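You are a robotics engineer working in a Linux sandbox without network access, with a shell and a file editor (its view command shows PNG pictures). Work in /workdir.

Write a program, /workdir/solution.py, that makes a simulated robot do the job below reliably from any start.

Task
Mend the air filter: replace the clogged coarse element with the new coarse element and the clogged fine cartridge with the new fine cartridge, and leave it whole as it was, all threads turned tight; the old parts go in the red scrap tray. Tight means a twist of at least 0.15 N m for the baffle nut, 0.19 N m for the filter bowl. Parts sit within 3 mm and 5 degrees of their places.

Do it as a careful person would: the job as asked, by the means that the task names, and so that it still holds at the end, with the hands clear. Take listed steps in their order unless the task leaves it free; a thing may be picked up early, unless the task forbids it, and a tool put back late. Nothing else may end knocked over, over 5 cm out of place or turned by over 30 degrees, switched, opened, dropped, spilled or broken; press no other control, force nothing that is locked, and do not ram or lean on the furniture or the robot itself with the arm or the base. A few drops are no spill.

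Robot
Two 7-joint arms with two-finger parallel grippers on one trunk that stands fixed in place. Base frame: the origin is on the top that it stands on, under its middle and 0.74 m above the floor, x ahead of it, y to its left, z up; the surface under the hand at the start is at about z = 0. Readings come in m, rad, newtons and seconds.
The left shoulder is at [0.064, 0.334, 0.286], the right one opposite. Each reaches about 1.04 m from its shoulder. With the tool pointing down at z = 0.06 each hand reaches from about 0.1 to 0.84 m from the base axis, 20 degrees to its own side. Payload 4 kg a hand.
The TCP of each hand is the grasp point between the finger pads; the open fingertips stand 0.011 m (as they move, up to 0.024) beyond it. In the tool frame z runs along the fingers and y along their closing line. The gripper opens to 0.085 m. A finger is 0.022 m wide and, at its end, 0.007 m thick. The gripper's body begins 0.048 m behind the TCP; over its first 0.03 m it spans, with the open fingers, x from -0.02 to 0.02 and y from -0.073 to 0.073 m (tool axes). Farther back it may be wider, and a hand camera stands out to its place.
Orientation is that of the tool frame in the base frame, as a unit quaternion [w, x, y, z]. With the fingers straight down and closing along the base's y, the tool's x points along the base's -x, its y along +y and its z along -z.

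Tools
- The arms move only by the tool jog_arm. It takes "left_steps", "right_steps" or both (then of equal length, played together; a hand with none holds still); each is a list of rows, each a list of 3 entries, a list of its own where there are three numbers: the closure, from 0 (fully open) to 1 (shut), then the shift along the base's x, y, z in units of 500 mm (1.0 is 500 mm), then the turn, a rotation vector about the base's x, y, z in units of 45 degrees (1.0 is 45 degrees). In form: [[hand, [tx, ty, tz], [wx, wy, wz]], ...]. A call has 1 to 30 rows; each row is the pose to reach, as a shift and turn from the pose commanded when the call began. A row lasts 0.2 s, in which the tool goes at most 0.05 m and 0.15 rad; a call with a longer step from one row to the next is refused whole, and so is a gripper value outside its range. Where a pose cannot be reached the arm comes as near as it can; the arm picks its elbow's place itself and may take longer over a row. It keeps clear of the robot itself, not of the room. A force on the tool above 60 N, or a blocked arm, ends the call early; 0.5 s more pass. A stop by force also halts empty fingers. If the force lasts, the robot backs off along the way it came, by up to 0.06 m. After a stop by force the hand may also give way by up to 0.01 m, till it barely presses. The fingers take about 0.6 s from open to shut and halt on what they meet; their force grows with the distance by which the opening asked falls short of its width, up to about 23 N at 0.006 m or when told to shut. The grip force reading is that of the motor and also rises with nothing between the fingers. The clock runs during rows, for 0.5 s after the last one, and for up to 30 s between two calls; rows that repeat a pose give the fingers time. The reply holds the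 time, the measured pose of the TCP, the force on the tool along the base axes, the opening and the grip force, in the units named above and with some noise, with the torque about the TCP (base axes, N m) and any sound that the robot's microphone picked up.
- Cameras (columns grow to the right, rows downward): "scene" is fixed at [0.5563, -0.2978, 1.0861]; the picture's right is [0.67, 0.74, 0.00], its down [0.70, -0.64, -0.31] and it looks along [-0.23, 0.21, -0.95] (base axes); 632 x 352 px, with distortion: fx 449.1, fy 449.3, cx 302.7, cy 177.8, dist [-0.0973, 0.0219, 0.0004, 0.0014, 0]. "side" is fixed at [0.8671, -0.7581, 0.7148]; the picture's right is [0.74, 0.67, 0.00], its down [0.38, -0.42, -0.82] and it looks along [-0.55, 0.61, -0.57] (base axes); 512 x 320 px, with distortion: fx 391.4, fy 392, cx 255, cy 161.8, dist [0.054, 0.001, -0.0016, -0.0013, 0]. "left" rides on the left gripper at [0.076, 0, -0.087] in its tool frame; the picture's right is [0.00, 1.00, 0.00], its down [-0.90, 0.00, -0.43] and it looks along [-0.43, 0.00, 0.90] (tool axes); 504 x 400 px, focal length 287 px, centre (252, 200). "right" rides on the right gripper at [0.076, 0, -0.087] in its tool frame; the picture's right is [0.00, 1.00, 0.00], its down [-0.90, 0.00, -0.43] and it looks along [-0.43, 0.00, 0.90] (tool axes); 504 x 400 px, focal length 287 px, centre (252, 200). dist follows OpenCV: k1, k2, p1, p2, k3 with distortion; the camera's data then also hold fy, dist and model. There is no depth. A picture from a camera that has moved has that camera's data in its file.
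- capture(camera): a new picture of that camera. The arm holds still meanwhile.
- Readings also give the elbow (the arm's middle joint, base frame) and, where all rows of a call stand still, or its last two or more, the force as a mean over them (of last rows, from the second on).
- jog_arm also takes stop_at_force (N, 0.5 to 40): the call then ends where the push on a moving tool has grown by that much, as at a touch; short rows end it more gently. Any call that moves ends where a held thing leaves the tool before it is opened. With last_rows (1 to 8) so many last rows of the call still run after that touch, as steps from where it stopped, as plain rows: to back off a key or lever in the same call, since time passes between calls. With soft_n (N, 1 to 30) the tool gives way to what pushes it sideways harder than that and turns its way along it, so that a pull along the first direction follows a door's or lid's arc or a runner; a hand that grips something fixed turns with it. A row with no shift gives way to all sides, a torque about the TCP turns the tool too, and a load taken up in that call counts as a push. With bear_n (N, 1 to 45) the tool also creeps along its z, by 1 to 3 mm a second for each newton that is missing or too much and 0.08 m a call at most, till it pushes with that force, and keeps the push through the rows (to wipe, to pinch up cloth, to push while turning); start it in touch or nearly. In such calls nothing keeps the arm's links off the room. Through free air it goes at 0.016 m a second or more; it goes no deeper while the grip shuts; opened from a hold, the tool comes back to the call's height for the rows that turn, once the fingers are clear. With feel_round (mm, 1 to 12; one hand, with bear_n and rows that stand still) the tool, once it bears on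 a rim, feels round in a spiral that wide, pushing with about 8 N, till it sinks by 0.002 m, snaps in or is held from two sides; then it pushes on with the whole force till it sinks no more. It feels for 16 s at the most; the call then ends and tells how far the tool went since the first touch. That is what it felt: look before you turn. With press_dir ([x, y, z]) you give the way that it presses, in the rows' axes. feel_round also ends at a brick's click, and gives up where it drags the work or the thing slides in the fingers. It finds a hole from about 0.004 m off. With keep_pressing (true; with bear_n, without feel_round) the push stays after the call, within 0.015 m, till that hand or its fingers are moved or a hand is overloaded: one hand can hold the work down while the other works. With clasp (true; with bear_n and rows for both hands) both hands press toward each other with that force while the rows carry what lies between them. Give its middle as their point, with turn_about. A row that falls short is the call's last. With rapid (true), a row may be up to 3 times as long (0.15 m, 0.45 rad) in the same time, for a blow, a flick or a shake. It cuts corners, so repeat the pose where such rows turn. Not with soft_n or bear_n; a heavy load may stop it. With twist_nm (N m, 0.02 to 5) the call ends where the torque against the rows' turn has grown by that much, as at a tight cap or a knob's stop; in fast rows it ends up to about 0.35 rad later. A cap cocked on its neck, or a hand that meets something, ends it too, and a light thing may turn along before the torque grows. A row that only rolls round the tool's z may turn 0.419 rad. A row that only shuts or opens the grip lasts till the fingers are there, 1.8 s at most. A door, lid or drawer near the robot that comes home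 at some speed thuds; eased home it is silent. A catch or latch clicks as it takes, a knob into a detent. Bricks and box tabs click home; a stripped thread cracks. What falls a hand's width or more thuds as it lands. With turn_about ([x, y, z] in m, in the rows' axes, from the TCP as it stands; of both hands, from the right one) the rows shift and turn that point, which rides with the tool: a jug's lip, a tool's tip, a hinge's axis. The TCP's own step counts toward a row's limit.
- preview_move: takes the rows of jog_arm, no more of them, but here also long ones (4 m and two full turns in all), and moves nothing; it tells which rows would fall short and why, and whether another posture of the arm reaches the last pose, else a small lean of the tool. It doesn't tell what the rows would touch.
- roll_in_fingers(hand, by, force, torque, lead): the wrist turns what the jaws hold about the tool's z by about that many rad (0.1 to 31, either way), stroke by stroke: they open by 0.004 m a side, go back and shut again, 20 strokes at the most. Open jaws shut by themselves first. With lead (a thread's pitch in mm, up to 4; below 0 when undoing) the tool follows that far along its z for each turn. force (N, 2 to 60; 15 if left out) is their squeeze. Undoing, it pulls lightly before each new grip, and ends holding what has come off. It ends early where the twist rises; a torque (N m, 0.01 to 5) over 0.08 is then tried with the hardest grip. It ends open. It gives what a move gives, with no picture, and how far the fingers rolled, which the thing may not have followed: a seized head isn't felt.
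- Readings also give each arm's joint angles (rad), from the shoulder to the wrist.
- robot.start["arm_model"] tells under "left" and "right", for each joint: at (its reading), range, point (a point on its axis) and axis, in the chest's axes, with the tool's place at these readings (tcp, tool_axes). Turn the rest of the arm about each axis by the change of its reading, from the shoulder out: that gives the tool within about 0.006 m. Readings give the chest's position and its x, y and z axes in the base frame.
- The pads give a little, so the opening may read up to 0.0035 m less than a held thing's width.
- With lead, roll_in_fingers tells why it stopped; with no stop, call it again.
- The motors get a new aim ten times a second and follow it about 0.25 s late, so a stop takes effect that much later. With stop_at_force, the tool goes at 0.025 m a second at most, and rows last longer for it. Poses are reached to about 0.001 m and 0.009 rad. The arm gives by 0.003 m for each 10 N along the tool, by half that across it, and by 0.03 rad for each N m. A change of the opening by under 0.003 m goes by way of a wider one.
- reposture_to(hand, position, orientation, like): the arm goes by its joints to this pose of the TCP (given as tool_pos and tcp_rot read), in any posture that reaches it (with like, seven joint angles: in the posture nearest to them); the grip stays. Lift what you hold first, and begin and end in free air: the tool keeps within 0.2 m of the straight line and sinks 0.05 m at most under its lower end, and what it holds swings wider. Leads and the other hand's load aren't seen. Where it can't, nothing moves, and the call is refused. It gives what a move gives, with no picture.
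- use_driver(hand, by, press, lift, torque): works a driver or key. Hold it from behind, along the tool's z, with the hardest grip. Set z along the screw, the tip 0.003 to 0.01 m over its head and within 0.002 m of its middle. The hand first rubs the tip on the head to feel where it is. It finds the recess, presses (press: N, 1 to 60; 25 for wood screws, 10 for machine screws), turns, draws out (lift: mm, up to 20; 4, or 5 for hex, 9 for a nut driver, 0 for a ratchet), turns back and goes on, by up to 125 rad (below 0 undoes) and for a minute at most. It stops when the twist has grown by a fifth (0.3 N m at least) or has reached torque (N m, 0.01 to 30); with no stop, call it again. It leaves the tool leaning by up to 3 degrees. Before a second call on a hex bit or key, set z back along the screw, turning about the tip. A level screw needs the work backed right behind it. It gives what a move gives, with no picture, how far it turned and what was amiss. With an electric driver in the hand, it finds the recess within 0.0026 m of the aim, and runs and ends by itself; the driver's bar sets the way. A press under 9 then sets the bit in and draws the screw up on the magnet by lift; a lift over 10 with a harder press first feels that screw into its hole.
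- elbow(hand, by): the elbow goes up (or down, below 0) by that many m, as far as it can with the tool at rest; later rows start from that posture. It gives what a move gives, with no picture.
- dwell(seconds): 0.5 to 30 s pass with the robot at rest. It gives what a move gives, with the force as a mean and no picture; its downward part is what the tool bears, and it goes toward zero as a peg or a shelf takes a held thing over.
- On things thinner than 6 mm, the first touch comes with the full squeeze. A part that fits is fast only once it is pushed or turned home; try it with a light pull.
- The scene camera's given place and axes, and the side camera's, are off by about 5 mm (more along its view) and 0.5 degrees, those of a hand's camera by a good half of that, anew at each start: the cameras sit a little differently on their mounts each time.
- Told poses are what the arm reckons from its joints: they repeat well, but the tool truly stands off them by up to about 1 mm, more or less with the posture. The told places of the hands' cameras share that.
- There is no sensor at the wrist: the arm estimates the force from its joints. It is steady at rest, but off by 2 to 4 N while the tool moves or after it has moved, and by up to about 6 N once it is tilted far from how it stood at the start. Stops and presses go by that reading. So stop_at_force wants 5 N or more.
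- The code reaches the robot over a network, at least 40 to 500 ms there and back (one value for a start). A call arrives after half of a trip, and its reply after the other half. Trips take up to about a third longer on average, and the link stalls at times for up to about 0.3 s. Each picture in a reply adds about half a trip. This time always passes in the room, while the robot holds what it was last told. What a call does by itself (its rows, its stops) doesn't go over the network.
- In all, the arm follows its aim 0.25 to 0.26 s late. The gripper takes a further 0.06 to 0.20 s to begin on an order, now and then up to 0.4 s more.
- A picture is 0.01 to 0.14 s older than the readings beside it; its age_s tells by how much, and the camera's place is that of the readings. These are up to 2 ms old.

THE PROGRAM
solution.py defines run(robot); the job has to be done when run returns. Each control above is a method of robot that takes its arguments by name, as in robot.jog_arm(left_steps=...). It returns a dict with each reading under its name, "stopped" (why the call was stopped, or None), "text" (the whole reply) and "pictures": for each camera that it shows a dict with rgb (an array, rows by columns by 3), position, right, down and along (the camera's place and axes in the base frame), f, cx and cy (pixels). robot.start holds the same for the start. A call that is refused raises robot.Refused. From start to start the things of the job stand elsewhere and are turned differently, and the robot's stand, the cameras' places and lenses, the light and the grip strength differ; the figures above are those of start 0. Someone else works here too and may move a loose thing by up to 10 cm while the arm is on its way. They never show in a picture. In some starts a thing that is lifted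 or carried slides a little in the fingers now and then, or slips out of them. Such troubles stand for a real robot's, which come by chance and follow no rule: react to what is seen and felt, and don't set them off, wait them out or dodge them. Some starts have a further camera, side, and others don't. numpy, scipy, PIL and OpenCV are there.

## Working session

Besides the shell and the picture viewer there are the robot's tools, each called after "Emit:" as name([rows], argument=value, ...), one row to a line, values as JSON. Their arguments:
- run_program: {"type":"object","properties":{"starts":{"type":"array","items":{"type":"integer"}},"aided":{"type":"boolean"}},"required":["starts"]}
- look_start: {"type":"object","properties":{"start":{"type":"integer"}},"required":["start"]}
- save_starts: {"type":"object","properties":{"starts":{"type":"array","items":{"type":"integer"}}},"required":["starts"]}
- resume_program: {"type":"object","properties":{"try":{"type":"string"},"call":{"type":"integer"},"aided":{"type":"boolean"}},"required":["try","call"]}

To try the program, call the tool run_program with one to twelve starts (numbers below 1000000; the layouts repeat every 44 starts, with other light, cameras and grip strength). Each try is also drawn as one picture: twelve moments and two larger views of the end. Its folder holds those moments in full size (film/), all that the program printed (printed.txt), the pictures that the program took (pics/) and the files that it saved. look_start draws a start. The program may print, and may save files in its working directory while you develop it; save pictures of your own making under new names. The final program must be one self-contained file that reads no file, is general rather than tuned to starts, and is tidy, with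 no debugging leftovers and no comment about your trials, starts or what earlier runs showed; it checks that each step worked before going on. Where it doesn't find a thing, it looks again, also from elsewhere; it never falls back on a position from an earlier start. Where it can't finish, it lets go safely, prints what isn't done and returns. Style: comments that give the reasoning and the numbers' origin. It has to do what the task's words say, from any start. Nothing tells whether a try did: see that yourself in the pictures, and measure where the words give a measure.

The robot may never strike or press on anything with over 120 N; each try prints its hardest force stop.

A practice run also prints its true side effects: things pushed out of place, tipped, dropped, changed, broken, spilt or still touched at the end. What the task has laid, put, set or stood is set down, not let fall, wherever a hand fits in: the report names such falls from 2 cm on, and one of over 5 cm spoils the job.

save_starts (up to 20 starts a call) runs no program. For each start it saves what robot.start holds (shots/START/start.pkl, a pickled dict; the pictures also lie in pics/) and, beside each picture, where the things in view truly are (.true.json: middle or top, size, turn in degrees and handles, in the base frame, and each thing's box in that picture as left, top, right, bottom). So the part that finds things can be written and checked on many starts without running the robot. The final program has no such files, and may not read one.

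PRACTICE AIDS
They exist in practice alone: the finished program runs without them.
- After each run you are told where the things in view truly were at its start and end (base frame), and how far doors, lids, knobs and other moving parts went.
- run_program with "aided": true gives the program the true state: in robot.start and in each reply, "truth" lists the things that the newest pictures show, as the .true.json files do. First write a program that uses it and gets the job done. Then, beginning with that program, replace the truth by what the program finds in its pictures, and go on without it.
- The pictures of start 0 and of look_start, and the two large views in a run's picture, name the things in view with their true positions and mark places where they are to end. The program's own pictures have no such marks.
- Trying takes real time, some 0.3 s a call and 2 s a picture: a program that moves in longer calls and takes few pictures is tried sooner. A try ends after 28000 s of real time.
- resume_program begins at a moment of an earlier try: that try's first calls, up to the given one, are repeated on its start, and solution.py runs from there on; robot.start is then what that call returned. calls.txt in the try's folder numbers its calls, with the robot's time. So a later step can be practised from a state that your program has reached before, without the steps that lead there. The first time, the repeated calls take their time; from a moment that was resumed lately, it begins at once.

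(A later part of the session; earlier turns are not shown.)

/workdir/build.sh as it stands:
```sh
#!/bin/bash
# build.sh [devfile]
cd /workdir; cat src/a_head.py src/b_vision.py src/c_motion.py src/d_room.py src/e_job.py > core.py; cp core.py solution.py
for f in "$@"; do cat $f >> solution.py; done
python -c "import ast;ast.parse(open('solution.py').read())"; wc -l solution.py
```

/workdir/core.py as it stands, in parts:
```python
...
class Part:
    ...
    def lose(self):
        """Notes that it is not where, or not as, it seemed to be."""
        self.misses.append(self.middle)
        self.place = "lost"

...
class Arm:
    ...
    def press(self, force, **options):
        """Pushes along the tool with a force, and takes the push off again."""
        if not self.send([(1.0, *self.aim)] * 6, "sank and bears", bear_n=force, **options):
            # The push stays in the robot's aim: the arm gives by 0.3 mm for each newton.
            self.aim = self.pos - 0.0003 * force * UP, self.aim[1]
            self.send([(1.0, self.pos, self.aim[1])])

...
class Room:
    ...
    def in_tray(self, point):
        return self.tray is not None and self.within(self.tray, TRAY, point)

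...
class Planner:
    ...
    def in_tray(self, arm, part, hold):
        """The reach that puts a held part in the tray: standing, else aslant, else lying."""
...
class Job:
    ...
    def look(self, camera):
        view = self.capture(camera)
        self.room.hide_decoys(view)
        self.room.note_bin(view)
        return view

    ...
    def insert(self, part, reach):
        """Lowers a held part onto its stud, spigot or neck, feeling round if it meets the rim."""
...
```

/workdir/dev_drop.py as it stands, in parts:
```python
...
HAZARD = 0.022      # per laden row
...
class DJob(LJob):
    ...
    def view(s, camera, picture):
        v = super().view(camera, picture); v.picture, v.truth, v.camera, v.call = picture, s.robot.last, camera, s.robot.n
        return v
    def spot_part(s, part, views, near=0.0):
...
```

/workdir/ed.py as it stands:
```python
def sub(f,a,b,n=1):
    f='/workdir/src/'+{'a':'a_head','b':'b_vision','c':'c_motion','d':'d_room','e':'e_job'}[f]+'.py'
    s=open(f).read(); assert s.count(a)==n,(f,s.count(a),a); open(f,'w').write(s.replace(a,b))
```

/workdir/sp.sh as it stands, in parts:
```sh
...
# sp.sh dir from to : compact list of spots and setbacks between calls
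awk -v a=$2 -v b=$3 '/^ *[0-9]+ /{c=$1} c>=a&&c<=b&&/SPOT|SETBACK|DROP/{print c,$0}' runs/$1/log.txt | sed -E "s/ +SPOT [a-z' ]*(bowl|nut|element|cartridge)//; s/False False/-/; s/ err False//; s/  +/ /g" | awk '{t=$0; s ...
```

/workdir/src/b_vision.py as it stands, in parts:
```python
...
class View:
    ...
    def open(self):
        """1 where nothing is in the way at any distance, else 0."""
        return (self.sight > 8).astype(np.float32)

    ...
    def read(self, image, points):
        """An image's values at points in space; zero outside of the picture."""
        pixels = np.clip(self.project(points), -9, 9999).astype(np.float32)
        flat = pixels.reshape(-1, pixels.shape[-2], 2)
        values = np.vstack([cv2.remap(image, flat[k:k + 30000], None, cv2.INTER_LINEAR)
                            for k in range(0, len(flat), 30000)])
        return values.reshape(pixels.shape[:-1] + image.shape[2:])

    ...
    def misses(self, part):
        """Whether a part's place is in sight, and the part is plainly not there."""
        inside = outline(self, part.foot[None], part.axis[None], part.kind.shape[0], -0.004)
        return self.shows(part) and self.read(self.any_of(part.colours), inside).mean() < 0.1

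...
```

```bash
cd /workdir && python - <<'EOF'
import sys; sys.path.insert(0,'/workdir')
from ed import sub
sub('e','''        self.spot_part(part, [self.look(arm.side)], near=True)
        if part.place != "tray":
''','''        view = self.look(arm.side)
        if not self.spot_part(part, [view], near=True) and view.misses(part):
            part.lose()
        if part.place != "tray":
''')
sub('e','''        if not kind.pitch:
            arm.press(15)
''','''        if not kind.pitch:      # if an insert were still not home, its nut or bowl would not take
            arm.press(15)
''')
EOF
cat dev_drop.py | cut -c1-240
```

```text
# ---- DEV forced drops
import pickle as _pk, copy as _cp
HAZARD = 0.022      # per laden row
class DSpy(Spy):
    job = None; drops = 0; last = []
    def keep(s, r):
        super().keep(r)
        if r.get('pictures'): s.last = r.get('truth') or []
    def jog_arm(s, **k):
        h = 'left' if 'left_steps' in k else 'right'; arm = s.job.arms[h == 'right']; rows = k[h + '_steps']
        fr = _sys._getframe(1); names = []
        while fr: names.append(fr.f_code.co_name); fr = fr.f_back
        free = 'drive' in names or ('probe' in names and 'take_off' in names) or ('glide' in names and 'grasp' in names)
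        if arm.part and free and s.drops < 6 and 'withdraw' not in names:
            near = min(np.linalg.norm((arm.pos - st.centre)[:2]) for st in (s.job.room.coarse, s.job.room.fine)) < 0.03
            for i in range(len(rows)):
                if s.rng.random() < HAZARD * (0.6 if arm.part.name == s.prev else 1):
                    s.drops += 1; s.prev = arm.part.name
                    loose = max(0, 1 - (arm.opening + 0.02) / 0.085)
                    tail = [rows[min(j, len(rows) - 1)] for j in range(i, i + 3)]
                    k[h + '_steps'] = rows[:i] + [[loose, *r[1:]] for r in tail] + [[1.0, *tail[-1][1:]]]
                    k.pop('stop_at_force', None)
                    r = Spy.__getattr__(s, 'jog_arm')(**k)
                    s.log('DROP', arm.part.name, np.round(r[h + '_tool_pos'], 3))
                    r['stopped'] = 'the held thing left the tool'
                    return r
        return Spy.__getattr__(s, 'jog_arm')(**k)
class DJob(LJob):
    saved = 0
    def view(s, camera, picture):
        v = super().view(camera, picture); v.picture, v.truth, v.camera, v.call = picture, s.robot.last, camera, s.robot.n
        return v
    def spot_part(s, part, views, near=0.0):
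        views = list(views); v = views[0]
        if part.fallen and len(views) == 1:
            s.saved += 1
            room = _cp.copy(s.room); 
            def plain(p): return dict(name=p.name, place=p.place, foot=p.foot, axis=p.axis, fallen=p.fallen, sure=p.sure, misses=list(p.misses))
            _pk.dump(dict(picture={k: x for k, x in v.picture.items()}, position=v.position, sight=v.sight.astype(np.float16), truth=v.truth, camera=v.camera, call=v.call, near=near, part=part.name,
                          parts=[plain(p) for p in room.parts], room={k: getattr(room, k) for k in ('plate', 'tray', 'leaflet', 'bin', 'bin_score', 'extent', 'bare')},
                          centres=[room.coarse.centre, room.fine.centre]), open('spot_%03d.pkl' % s.saved, 'wb'))
        ok = Job.spot_part(s, part, views, near); name = NAMES.get(part.name, 'filter bowl')
        ts = [t for t in v.truth if t['name'] == name and 'centre' in t]
        if name == 'filter bowl':
            o = s.room.fine_bowl if part is s.room.coarse_bowl else s.room.coarse_bowl
            ts = [t for t in ts if o.foot is None or np.linalg.norm(o.middle - t['centre']) > 0.03]
        t = ts[0] if ts else None
        s.robot.log('   SPOT', part.name, v.camera, ok and part.middle.round(3), ok and part.axis.round(2), 'true', t and (t['centre'], t.get('tilt')), 'err', ok and t and (1000 * (part.middle - t['centre'])).round(0))
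        return ok
    def attempt(s, step, *a):
        s.robot.log('STEP', step.__name__, [p.name for p in a]); bad = 0
        for count in range(14):
            try:
                if count: s.recover()
                step(*a); return True
            except Slipped as e: print('S', end=' '); bad = 0
            except Setback as e:
                print('[%d]' % s.robot.n, str(e)[:60], end='; '); bad += 1
                if bad >= 4: break
        return False
def run(robot):
    spy = DSpy(robot); spy.prev = None
    spy.rng = np.random.default_rng(int(abs(robot.start['pictures']['scene']['rgb'].astype(float).sum())))
    def init(self, *a): _init(self, *a); spy.log('SETBACK', *a)
    Setback.__init__ = init
    spy.job = DJob(spy); spy.job.run(); print('t', round(spy.t), 'calls', spy.n, 'drops', spy.drops)
```

```bash
cd /workdir && python - <<'EOF'
s=open('dev_drop.py').read()
s=s.replace("if arm.part and free and s.drops < 6 and 'withdraw' not in names:","if arm.part and 'clogged' in arm.part.name and arm.part.name != s.prev and s.job.room.in_tray(arm.pos) and 'set_down' in names:")
s=s.replace("if s.rng.random() < HAZARD * (0.6 if arm.part.name == s.prev else 1):","if True:")
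open('dev_tray.py','w').write(s)
EOF
./build.sh dev_log.py dev_tray.py
```

```text
2432 solution.py
```

Emit:
run_program(starts=[2200,2201,2202,2208,2216,2232], aided=true)

```text
start 2200: the program ran to its end; ended at 961 s after 344 calls; force stops 0; side effects: none; picture: runs/050_start2200/film.png
truly, at the start (base frame, m): new coarse element middle [0.127, 0.036, 0.017], turned 44.0 degrees; new fine cartridge middle [0.232, -0.195, 0.028], turned -66.0 degrees; baffle nut middle [0.318, -0.1, 0.102], turned 0.0 degrees; filter bowl middle [0.318, -0.1, 0.109], turned 0.0 degrees; filter bowl middle [0.422, -0.1, 0.109], turned 0.0 degrees; clogged coarse element middle [0.318, -0.1, 0.079], turned 0.0 degrees; clogged fine cartridge middle [0.422, -0.1, 0.09], turned 0.0 degrees; red scrap tray top [0.63, -0.095, 0.004], turned 0.0 degrees; filter leaflet middle [0.404, 0.147, 0.133], turned -6.0 degrees
truly, at the end (base frame, m): new coarse element middle [0.319, -0.099, 0.079], turned 43.0 degrees; new fine cartridge middle [0.423, -0.1, 0.09], turned -69.0 degrees; baffle nut middle [0.318, -0.1, 0.102], turned 10.0 degrees; filter bowl middle [0.318, -0.1, 0.109], turned -19.0 degrees; filter bowl middle [0.422, -0.1, 0.109], turned 103.0 degrees; clogged coarse element middle [0.61, -0.076, 0.021], turned 11.0 degrees; clogged fine cartridge middle [0.647, -0.108, 0.032], turned -6.0 degrees; red scrap tray top [0.63, -0.095, 0.004], turned 0.0 degrees; filter leaflet middle [0.404, 0.147, 0.133], turned -6.0 degrees; red scrap tray middle [0.63, -0.095, 0.018], turned 0.0 degrees
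S S [194] the fingers shut to 0.000 m, not on the clogged cartridge; [202] the fingers shut to 0.000 m, not on the clogged cartridge; [213] the fingers shut to 0.000 m, not on the clogged cartridge; Both inserts are replaced, all threads are tight, the old parts are scrapped.
t 961 calls 344 drops 2

start 2201: the program ran to its end; ended at 964 s after 372 calls; force stops 0; side effects: none; picture: runs/050_start2201/film.png
truly, at the start (base frame, m): new coarse element middle [0.09, 0.148, 0.017], turned -34.0 degrees; new fine cartridge middle [0.107, 0.258, 0.028], turned 112.0 degrees; baffle nut middle [0.2, -0.018, 0.102], turned -90.0 degrees; filter bowl middle [0.2, -0.018, 0.109], turned -90.0 degrees; filter bowl middle [0.2, -0.122, 0.109], turned -90.0 degrees; clogged coarse element middle [0.2, -0.018, 0.079], turned -90.0 degrees; clogged fine cartridge middle [0.2, -0.122, 0.09], turned -90.0 degrees; red scrap tray top [0.205, -0.33, 0.004], turned -90.0 degrees; filter leaflet middle [0.488, -0.097, 0.133], turned -87.0 degrees; parts bin middle [0.6, 0.39, 0.063], turned -87.0 degrees; red scrap tray middle [0.205, -0.33, 0.018], turned -90.0 degrees
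truly, at the end (base frame, m): new coarse element middle [0.2, -0.018, 0.079], turned -119.0 degrees; new fine cartridge middle [0.2, -0.122, 0.09], turned 35.0 degrees; baffle nut middle [0.2, -0.018, 0.102], turned -152.0 degrees; filter bowl middle [0.2, -0.018, 0.109], turned 4.0 degrees; filter bowl middle [0.2, -0.122, 0.109], turned -43.0 degrees; clogged coarse element middle [0.208, -0.312, 0.021], turned -99.0 degrees; clogged fine cartridge middle [0.225, -0.369, 0.032], turned 173.0 degrees; red scrap tray top [0.205, -0.33, 0.004], turned -90.0 degrees; filter leaflet middle [0.488, -0.097, 0.133], turned -87.0 degrees; red scrap tray middle [0.205, -0.33, 0.018], turned -90.0 degrees
S [84] the fingers shut to 0.000 m, not on the clogged element; S Both inserts are replaced, all threads are tight, the old parts are scrapped.
t 964 calls 372 drops 2

start 2202: the program ran to its end; ended at 1060 s after 357 calls; force stops 0; side effects: none; picture: runs/050_start2202/film.png
truly, at the start (base frame, m): new coarse element middle [0.3, 0.085, 0.017], turned -27.0 degrees; new fine cartridge middle [0.148, 0.262, 0.028], turned -126.0 degrees; baffle nut middle [0.2, 0.082, 0.102], turned -90.0 degrees; filter bowl middle [0.2, 0.082, 0.109], turned -90.0 degrees; filter bowl middle [0.2, -0.022, 0.109], turned -90.0 degrees; clogged coarse element middle [0.2, 0.082, 0.079], turned -90.0 degrees; clogged fine cartridge middle [0.2, -0.022, 0.09], turned -90.0 degrees; red scrap tray top [0.205, -0.23, 0.004], turned -90.0 degrees; filter leaflet middle [0.512, -0.007, 0.133], turned -83.0 degrees; parts bin middle [0.6, 0.49, 0.063], turned -87.0 degrees
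truly, at the end (base frame, m): new coarse element middle [0.2, 0.083, 0.079], turned -28.0 degrees; new fine cartridge middle [0.2, -0.022, 0.09], turned -103.0 degrees; baffle nut middle [0.2, 0.082, 0.102], turned -134.0 degrees; filter bowl middle [0.2, 0.082, 0.109], turned -88.0 degrees; filter bowl middle [0.2, -0.022, 0.109], turned 3.0 degrees; clogged coarse element middle [0.203, -0.207, 0.021], turned 71.0 degrees; clogged fine cartridge middle [0.2, -0.266, 0.032], turned -88.0 degrees; red scrap tray top [0.205, -0.23, 0.004], turned -90.0 degrees; filter leaflet middle [0.512, -0.007, 0.133], turned -83.0 degrees; red scrap tray middle [0.205, -0.23, 0.018], turned -90.0 degrees
S S Both inserts are replaced, all threads are tight, the old parts are scrapped.
t 1060 calls 357 drops 2

start 2208: the program ran to its end; ended at 707 s after 267 calls; force stops 0; side effects: none; picture: runs/050_start2208/film.png
truly, at the start (base frame, m): new coarse element middle [0.281, 0.034, 0.017], turned 154.0 degrees; new fine cartridge middle [0.198, 0.247, 0.028], turned -96.0 degrees; baffle nut middle [0.15, 0.132, 0.102], turned -90.0 degrees; filter bowl middle [0.15, 0.132, 0.109], turned -90.0 degrees; filter bowl middle [0.15, 0.028, 0.109], turned -90.0 degrees; clogged coarse element middle [0.15, 0.132, 0.079], turned -90.0 degrees; clogged fine cartridge middle [0.15, 0.028, 0.09], turned -90.0 degrees; red scrap tray top [0.155, -0.18, 0.004], turned -90.0 degrees; filter leaflet middle [0.478, 0.042, 0.133], turned -82.0 degrees; parts bin middle [0.55, 0.54, 0.063], turned -87.0 degrees
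truly, at the end (base frame, m): new coarse element middle [0.15, 0.132, 0.079], turned -172.0 degrees; new fine cartridge middle [0.198, 0.247, 0.028], turned -96.0 degrees; baffle nut middle [0.15, 0.132, 0.102], turned -31.0 degrees; filter bowl middle [0.28, 0.14, 0.047], turned -56.0 degrees; filter bowl middle [0.302, -0.038, 0.047], turned -51.0 degrees; clogged coarse element middle [0.158, -0.177, 0.017], turned -22.0 degrees; clogged fine cartridge middle [0.184, -0.141, 0.032], turned 155.0 degrees; red scrap tray top [0.155, -0.18, 0.004], turned -90.0 degrees; red scrap tray middle [0.155, -0.18, 0.018], turned -90.0 degrees; filter leaflet middle [0.478, 0.042, 0.133], turned -82.0 degrees
S S [235] no hand can get at the clogged cartridge; [254] something is under the left hand at [ 0.178 -0.028  0.049]; [264] the left hand fell short of [ 0.176 -0.042  0.034]; [265] the left hand fell short of [ 0.176 -0.042  0.034]; Not done: put the clogged cartridge in the tray; fit the new cartridge; tighten the fine filter's bowl; tighten the coarse filter's bowl.
t 707 calls 267 drops 2

start 2216: the program ran to its end; ended at 1094 s after 407 calls; force stops 0; side effects: none; picture: runs/050_start2216/film.png
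truly, at the start (base frame, m): new coarse element middle [0.259, -0.229, 0.017], turned 135.0 degrees; new fine cartridge middle [0.262, -0.388, 0.028], turned -74.0 degrees; baffle nut middle [0.15, -0.232, 0.102], turned 90.0 degrees; filter bowl middle [0.15, -0.232, 0.109], turned 90.0 degrees; filter bowl middle [0.15, -0.128, 0.109], turned 90.0 degrees; clogged coarse element middle [0.15, -0.232, 0.079], turned 90.0 degrees; clogged fine cartridge middle [0.15, -0.128, 0.09], turned 90.0 degrees; red scrap tray top [0.145, 0.08, 0.004], turned 90.0 degrees
truly, at the end (base frame, m): new coarse element middle [0.15, -0.233, 0.079], turned 102.0 degrees; new fine cartridge middle [0.15, -0.128, 0.09], turned -31.0 degrees; baffle nut middle [0.15, -0.232, 0.102], turned 171.0 degrees; filter bowl middle [0.15, -0.232, 0.109], turned -121.0 degrees; filter bowl middle [0.15, -0.128, 0.109], turned 137.0 degrees; clogged coarse element middle [0.142, 0.061, 0.021], turned 134.0 degrees; clogged fine cartridge middle [0.145, 0.117, 0.032], turned 57.0 degrees; red scrap tray top [0.145, 0.08, 0.004], turned 90.0 degrees; filter leaflet middle [-0.13, -0.298, 0.133], turned 83.0 degrees; red scrap tray middle [0.145, 0.08, 0.018], turned 90.0 degrees
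S S S Both inserts are replaced, all threads are tight, the old parts are scrapped.
t 1094 calls 407 drops 2

start 2232: the program ran to its end; ended at 757 s after 305 calls; force stops 0; side effects: fl fine old was dropped, not set down; picture: runs/050_start2232/film.png
truly, at the start (base frame, m): new coarse element middle [0.16, 0.034, 0.017], turned 122.0 degrees; new fine cartridge middle [0.304, -0.192, 0.028], turned 167.0 degrees; baffle nut middle [0.2, -0.118, 0.102], turned -90.0 degrees; filter bowl middle [0.2, -0.118, 0.109], turned -90.0 degrees; filter bowl middle [0.2, -0.222, 0.109], turned -90.0 degrees; clogged coarse element middle [0.2, -0.118, 0.079], turned -90.0 degrees; clogged fine cartridge middle [0.2, -0.222, 0.09], turned -90.0 degrees; red scrap tray top [0.205, -0.43, 0.004], turned -90.0 degrees; filter leaflet middle [0.516, -0.168, 0.133], turned -111.0 degrees
truly, at the end (base frame, m): new coarse element middle [0.2, -0.118, 0.079], turned 98.0 degrees; new fine cartridge middle [0.304, -0.192, 0.028], turned 167.0 degrees; baffle nut middle [0.2, -0.118, 0.102], turned 34.0 degrees; filter bowl middle [0.338, 0.021, 0.047], turned -13.0 degrees; filter bowl middle [0.04, -0.139, 0.047], turned -111.0 degrees; clogged coarse element middle [0.201, -0.449, 0.017], turned 0.0 degrees; clogged fine cartridge middle [0.23, -0.389, 0.018], turned -180.0 degrees; red scrap tray top [0.205, -0.432, 0.004], turned -90.0 degrees; filter leaflet middle [0.516, -0.168, 0.133], turned -111.0 degrees; parts bin middle [0.6, 0.29, 0.063], turned -87.0 degrees
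S S [203] the fingers shut to 0.000 m, not on the clogged cartridge; [262] no hand can get at the clogged cartridge; [276] no hand can get at the clogged cartridge; [302] the fingers shut to 0.000 m, not on the clogged cartridge; Not done: put the clogged cartridge in the tray; fit the new cartridge; tighten the fine filter's bowl; tighten the coarse filter's bowl.
t 756 calls 305 drops 2
```

```bash
cd /workdir && for r in 2208 2232 2200; do echo "== $r"; awk '/DROP clogged cartridge/{p=1} /STEP fit ..new cartridge|STEP withdraw/{p=0} /^ *[0-9]+ /{c=$1} p&&/SPOT|SETBACK|DROP|shut<|descend/{ if ($0~/shut<|descend/) print c,$3,$4,$5,$6,$7,$8,$9,$10; else print c,$0}' runs/050_start$r/log.txt | sed -E 's/ +SPOT clogged cartridge//; s/<fetch<scrap//; s/<grasp//; s/  +/ /g; s/ err False//; s/False False/-/' | cut -c1-135 | head -24; done
```

```text
== 2208
198 DROP clogged cartridge [ 0.189 -0.146 0.104]
198 SETBACK the clogged cartridge slipped out of the fingers
202 right [ 0.184 -0.144 0.032] [0. 0. 1.] true ([0.184, -0.141, 0.032], 0) err [-0. -3. -1.]
204 right [ 0.186 -0.143 0.032] [0. 0. 1.] true ([0.184, -0.141, 0.032], 0) err [ 2. -2. -1.]
216 left [ 0.186 -0.139 0.032] [0. 0. 1.] true ([0.184, -0.141, 0.032], 0) err [ 2. 2. -1.]
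224 SPOT fine filter's bowl right [ 0.292 -0.065 0.047] [0. 0. 1.] true ([0.293, -0.061, 0.047], 0) err [-1. -4. 0.]
227 jog_arm<feel_to<descend r p(0.2921 -0.0656 0.0534) y-2.62 tl0.003 o0.0703
228 jog_arm<shut<fetch r p(0.2921 -0.0654 0.0536) y-2.62 tl0.003 o0.0487
235 SETBACK no hand can get at the clogged cartridge
237 right - true ([0.184, -0.141, 0.032], 0)
238 scene [ 0.169 -0.035 0.019] [ 1. -0.01 0. ] true ([0.184, -0.141, 0.032], 0) err [-15. 106. -13.]
240 right [ 0.18 -0.033 0.019] [1. 0.01 0. ] true ([0.184, -0.141, 0.032], 0) err [ -4. 108. -13.]
251 left [ 0.18 -0.028 0.019] [1. 0.06 0. ] true ([0.184, -0.141, 0.032], 0) err [ -4. 113. -13.]
253 jog_arm<feel_to<descend l p(0.1787 -0.0281 0.0506) y1.63 tl0.003 o0.0780
254 jog_arm<feel_to<descend l p(0.1784 -0.0283 0.0486) y1.63 tl0.003 o0.0780
254 SETBACK something is under the left hand at [ 0.178 -0.028 0.049]
259 left - true ([0.184, -0.141, 0.032], 0)
261 left [ 0.178 -0.032 0.019] [-0.99 0.14 0. ] true ([0.184, -0.141, 0.032], 0) err [ -6. 109. -13.]
263 jog_arm<feel_to<descend l p(0.1757 -0.0421 0.0341) y1.42 tl0.601 o0.0785
264 jog_arm<shut<fetch l p(0.1490 -0.0432 0.0412) y1.43 tl0.602 o0.0223
264 SETBACK the left hand fell short of [ 0.176 -0.042 0.034]
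265 SETBACK the left hand fell short of [ 0.176 -0.042 0.034]
== 2232
185 DROP clogged cartridge [ 0.197 -0.37 0.118]
185 SETBACK the clogged cartridge slipped out of the fingers
188 SETBACK the left hand fell short of [ 0.197 -0.37 0.208]
189 left - true ([0.23, -0.389, 0.018], 90)
190 scene [ 0.154 -0.27 0.032] [0. 0. 1.] true ([0.23, -0.389, 0.018], 90) err [-76. 119. 15.]
192 left [ 0.175 -0.283 0.032] [0. 0. 1.] true ([0.23, -0.389, 0.018], 90) err [-55. 106. 15.]
195 left - true ([0.23, -0.389, 0.018], 90)
199 left [ 0.17 -0.284 0.032] [0. 0. 1.] true ([0.23, -0.389, 0.018], 90) err [-60. 105. 15.]
202 jog_arm<feel_to<descend l p(0.1708 -0.2850 0.0490) y-2.09 tl0.008 o0.0504
203 jog_arm<shut<fetch l p(0.1707 -0.2850 0.0489) y-2.09 tl0.008 o0.0000
203 SETBACK the fingers shut to 0.000 m, not on the clogged cartridge
209 left - true ([0.23, -0.389, 0.018], 90)
212 left - true ([0.23, -0.389, 0.018], 90)
213 left - true ([0.23, -0.389, 0.018], 90)
214 scene [ 0.169 -0.056 0.019] [1. 0.04 0. ] true ([0.23, -0.389, 0.018], 90) err [-61. 333. 1.]
219 left [ 0.174 -0.061 0.019] [ 1. -0.02 0. ] true ([0.23, -0.389, 0.018], 90) err [-56. 328. 1.]
234 right - true ([0.23, -0.389, 0.018], 90)
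236 right - true ([0.23, -0.389, 0.018], 90)
237 right [ 0.22 -0.073 0.019] [-1. -0.08 0. ] true ([0.23, -0.389, 0.018], 90) err [-10. 316. 1.]
239 right - true ([0.23, -0.389, 0.018], 90)
239 right - true ([0.23, -0.389, 0.018], 90)
240 scene [ 0.229 -0.279 0.019] [1. 0.08 0. ] true ([0.23, -0.389, 0.018], 90) err [ -1. 110. 1.]
243 right [ 0.231 -0.282 0.032] [0. 0. 1.] true ([0.23, -0.389, 0.018], 90) err [ 1. 107. 15.]
246 right - true ([0.23, -0.389, 0.018], 90)
== 2200
183 DROP clogged cartridge [ 0.673 -0.096 0.103]
183 SETBACK the clogged cartridge slipped out of the fingers
187 right [ 0.478 -0.081 0.032] [0. 0. 1.] true ([0.676, -0.088, 0.032], 0) err [-198. 7. 1.]
189 right [ 0.486 -0.061 0.032] [0. 0. 1.] true ([0.676, -0.088, 0.032], 0) err [-190. 27. 1.]
191 right [ 0.491 -0.055 0.032] [0. 0. 1.] true ([0.676, -0.088, 0.032], 0) err [-185. 33. 1.]
193 jog_arm<feel_to<descend r p(0.4910 -0.0551 0.0488) y-2.62 tl0.002 o0.0496
194 jog_arm<shut<fetch r p(0.4913 -0.0550 0.0492) y-2.62 tl0.003 o0.0000
194 SETBACK the fingers shut to 0.000 m, not on the clogged cartridge
198 right [ 0.489 -0.068 0.019] [-0.02 -1. 0. ] true ([0.676, -0.088, 0.032], 0) err [-187. 20. -13.]
201 jog_arm<feel_to<descend r p(0.4994 -0.0690 0.0345) y3.12 tl0.593 o0.0772
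202 jog_arm<shut<fetch r p(0.4978 -0.0687 0.0336) y3.12 tl0.601 o0.0000
202 SETBACK the fingers shut to 0.000 m, not on the clogged cartridge
208 right [ 0.497 -0.113 0.019] [ 0.04 -1. 0. ] true ([0.676, -0.088, 0.032], 0) err [-179. -25. -13.]
210 right [ 0.49 -0.122 0.019] [-0.2 -0.98 0. ] true ([0.676, -0.088, 0.032], 0) err [-186. -34. -13.]
212 jog_arm<feel_to<descend r p(0.4900 -0.1221 0.0354) y2.95 tl0.004 o0.0768
213 jog_arm<shut<fetch r p(0.4900 -0.1221 0.0356) y2.95 tl0.004 o0.0000
213 SETBACK the fingers shut to 0.000 m, not on the clogged cartridge
218 right - true ([0.676, -0.088, 0.032], 0)
220 right - true ([0.676, -0.088, 0.032], 0)
221 right - true ([0.676, -0.088, 0.032], 0)
222 scene [ 0.673 -0.082 0.032] [0. 0. 1.] true ([0.676, -0.088, 0.032], 0) err [-3. 6. -1.]
224 right [ 0.68 -0.088 0.032] [0. 0. 1.] true ([0.676, -0.088, 0.032], 0) err [ 4. 0. -1.]
228 right [ 0.672 -0.088 0.032] [0. 0. 1.] true ([0.676, -0.088, 0.032], 0) err [-4. -0. -1.]
231 jog_arm<feel_to<descend r p(0.6715 -0.0882 0.0474) y-2.62 tl0.004 o0.0500
```

```bash
cd /workdir && ls && wc -l src/*.py && cat build.sh && cat rp2.py && cat t_scr2.py && cat t_scr3.py
```

```text
build.sh
cam.py
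cases.txt
core.py
core_m2.py
ctx.sh
dev_bowl.py
dev_collect.py
dev_drop.py
dev_flip.py
dev_log.py
dev_plug.py
dev_prev.py
dev_res.py
dev_slide.py
dev_tray.py
dr.sh
ds.py
ed.py
f1.txt
f2.txt
fuzz.py
fuzz1.txt
fz
good_029.py
lay.py
lib0.py
ls_spot.py
m2a.txt
mastv.py
mastv2.py
mock.py
mock1.txt
mock2.py
mock2.txt
mock_after.txt
mock_before.txt
mos.py
ov.py
ov2.py
pic.py
pics
roll.py
rollv.py
rp.py
rp2.py
runs
rv.py
sh.sh
shots
solution.py
sp.sh
src
src_v1
src_v2
src_v3
src_v4
src_v5
src_v6
start0
stat.py
t1.py
t2.py
t_bowl.py
t_box.py
t_cls.py
t_col.py
t_crop.py
t_det.py
t_first.py
t_head.py
t_leaf.py
t_map.py
t_np.py
t_one.py
t_osc.py
t_p.py
t_part.py
t_pl.py
t_pl2.py
t_route.py
t_scene.py
t_scr.py
t_scr2.py
t_scr3.py
t_show.py
t_sv.py
t_tray.py
t_tray2.py
t_un.py
t_way.py
t_wide.py
tidy1.py
tidy2.py
v
vis.py
   322 src/a_head.py
   386 src/b_vision.py
   350 src/c_motion.py
   558 src/d_room.py
   689 src/e_job.py
  2305 total
#!/bin/bash
# build.sh [devfile]
cd /workdir; cat src/a_head.py src/b_vision.py src/c_motion.py src/d_room.py src/e_job.py > core.py; cp core.py solution.py
for f in "$@"; do cat $f >> solution.py; done
python -c "import ast;ast.parse(open('solution.py').read())"; wc -l solution.py
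from rp import *
import multiprocessing,collections
def name(f): return pickle.load(open(f,'rb'))['part']
if __name__=='__main__':
    if not os.path.exists('/tmp/nonbowl.pkl'): pickle.dump([f for f in files() if 'bowl' not in name(f)],open('/tmp/nonbowl.pkl','wb'))
    fs=pickle.load(open('/tmp/nonbowl.pkl','rb'))
    with multiprocessing.Pool(2) as P: res=P.map(one,fs)
    pickle.dump(res,open(sys.argv[1],'wb')); c=collections.defaultdict(collections.Counter)
    for r in res: c[(r[3],'hand' if r[1] in('left','right') else 'fixed')][r[4]]+=1
    for k in sorted(c): print(k,dict(c[k]))
from t_tray import *
def samples():
    out=[]
    for f in sorted(glob.glob('runs/04[4-9]*/log.txt')):
        L=open(f).read().split('\n'); c,fs=pics(os.path.dirname(f)); m=dict(zip(c,fs)); lay=int(f.split('start')[1].split('/')[0])%44; el=None
        for k,a in enumerate(L):
            if 'capture<look<scrap' in a:
                g=re.search(r'p\(([^)]*)\) y\S+ tl(\S+) o(0\.\d+)',L[k-2]); cart='cartridge' in L[k+1]; p=np.array(g.group(1).split(),float)
                out.append((m[int(a.split()[0])],lay,cart,p,float(g.group(3)),el if cart else None)); el=p
    return out
class R:
    def __init__(s,i): s.start=cam.start(i)
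def setup(s):
    f,lay,cart,p,op,el=s; job=Job(R(lay)); room=job.room; o,u,v=cam.frame(lay); yaw=np.arctan2(u[1],u[0])
    room.set_plate(np.r_[o[:2],yaw]); room.tray=np.r_[(o+0.26*u+0.005*v)[:2],yaw]; room.extent=np.array([[-0.6,-0.32],[0.6,0.53]])
    view=View(picture(f)); rot=view.axes.T@np.array([[0,1,0],[-0.9,0,-0.43],[-0.43,0,0.9]]); rot=rotation(rotation_vector(rot)); pos=view.position-rot@CAMERA
    b=hand_balls(op); b=b[b[:,2]>-0.08]; view.hide_robot(b[:,:3]@rot.T+pos,b[:,3]*1.55); room.hide_decoys(view)
    part=room.old_cartridge if cart else room.old_element; part.place='tray'; part.foot=at_height(p,0.004)
    if el is not None: room.old_element.place='tray'; room.old_element.foot=at_height(el,0.004)
    return job,part,view
def one(s):
    job,part,view=setup(s); kind=part.kind
    fits=[x for x in job.fits(part,view,True)]; best=max(fits,key=lambda x:x[0],default=(0,part.foot+1,UP))
    good=max([x for x in fits if apart(x[1],part.foot)<0.015 and x[2][2]>0.9],key=lambda x:x[0],default=(0,part.foot,UP)); foot=good[1]
    inner,outer=(outline(view,foot[None],UP[None],kind.shape[0],g) for g in (-0.0012,0.0024))
    own=view.any_of(part.colours); foreign=np.maximum(view.any_of({"green","brown","red","paper","blue"}-set(part.colours))-own,0)
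    eye=unit(view.position-foot-UP*kind.height/2); side=foot+UP*kind.height/2+np.linspace(-0.015,0.015,9)[:,None]*UP+kind.radius*unit(eye-eye[2]*UP)
    lg=view.read(view.logs,side).mean(axis=0); lt=view.read(view.logs,outer[0]); lt=np.median(lt,axis=0)
    return (s[2],best[0],good[0],1000*apart(best[1],part.foot),view.sees(inner).mean(),view.read(foreign,inner).mean(),view.read(view.any_of(GROUND),outer).mean(),view.share('brown',side),view.share('red',side),view.read(own,inner).mean(),view.read(own,outer).mean(),lg[0]-lg[1],lg[2]-lg[1],lt[0]-lt[1],lt[2]-lt[1],view.misses(part))
if __name__=='__main__':
    S=samples()
    with multiprocessing.Pool(2) as P: A=np.array(P.map(one,S),float)
    np.set_printoptions(suppress=True,linewidth=170,precision=2)
    print('cart best good err | sees foreign ground sideBrown sideRed ownIn ownOut | side r b | tray r b | misses')
    for c in (0,1):
        B=A[A[:,0]==c]; print(len(B),'found',((B[:,1]>=0.6)&(B[:,3]<15)).sum(),'wrong',((B[:,1]>=0.6)&(B[:,3]>=15)).sum()); print(np.percentile(B,(0,10,50,90,100),axis=0))
from t_scr2 import *
import t_scr2
def fp(s):
    # element pictures: no cartridge in the tray; any find there is false
    job,part,view=setup(s); room=job.room; out=[]
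    for p in (room.old_cartridge,room.new_cartridge):
        p.place='lost'; p.fallen=True; p.foot=at_height(room.tray,0.004)
        out.append(max([x[0] for x in job.fits(p,view,True) if room.within(room.tray,TRAY+0.02,x[1])],default=0))
    return out
def start(i):
    job=Job(R(i)); room=job.room; o,u,v=cam.frame(i); yaw=np.arctan2(u[1],u[0]); room.set_plate(np.r_[o[:2],yaw]); room.tray=np.r_[(o+0.26*u+0.005*v)[:2],yaw]; room.extent=np.array([[-0.6,-0.32],[0.6,0.53]]); out=[]
    for p in (room.old_cartridge,room.new_cartridge):
        p.place='lost'; p.fallen=True; p.foot=at_height(room.tray,0.004); best=0
        for n,pic in job.robot.start['pictures'].items():
            view=job.view(n,pic); room.hide_decoys(view); best=max([best]+[x[0] for x in job.fits(p,view,False) if room.within(room.tray,TRAY+0.02,x[1])])
        out.append(best)
    return out
if __name__=='__main__':
    S=samples(); np.set_printoptions(precision=2,suppress=True)
    with multiprocessing.Pool(2) as P:
        A=np.array(P.map(fp,[s for s in S if not s[2]])); B=np.array(P.map(start,range(44))); C=P.map(t_scr2.one,[s for s in S if s[2]])
    print('hand',np.sort(A,axis=0)[-5:].T,'start',np.sort(B,axis=0)[-5:].T)
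    print([(s[0],np.round(c[1:4],2).tolist()) for s,c in zip([s for s in S if s[2]],C) if c[1]>=0.6 and c[3]>15])
```

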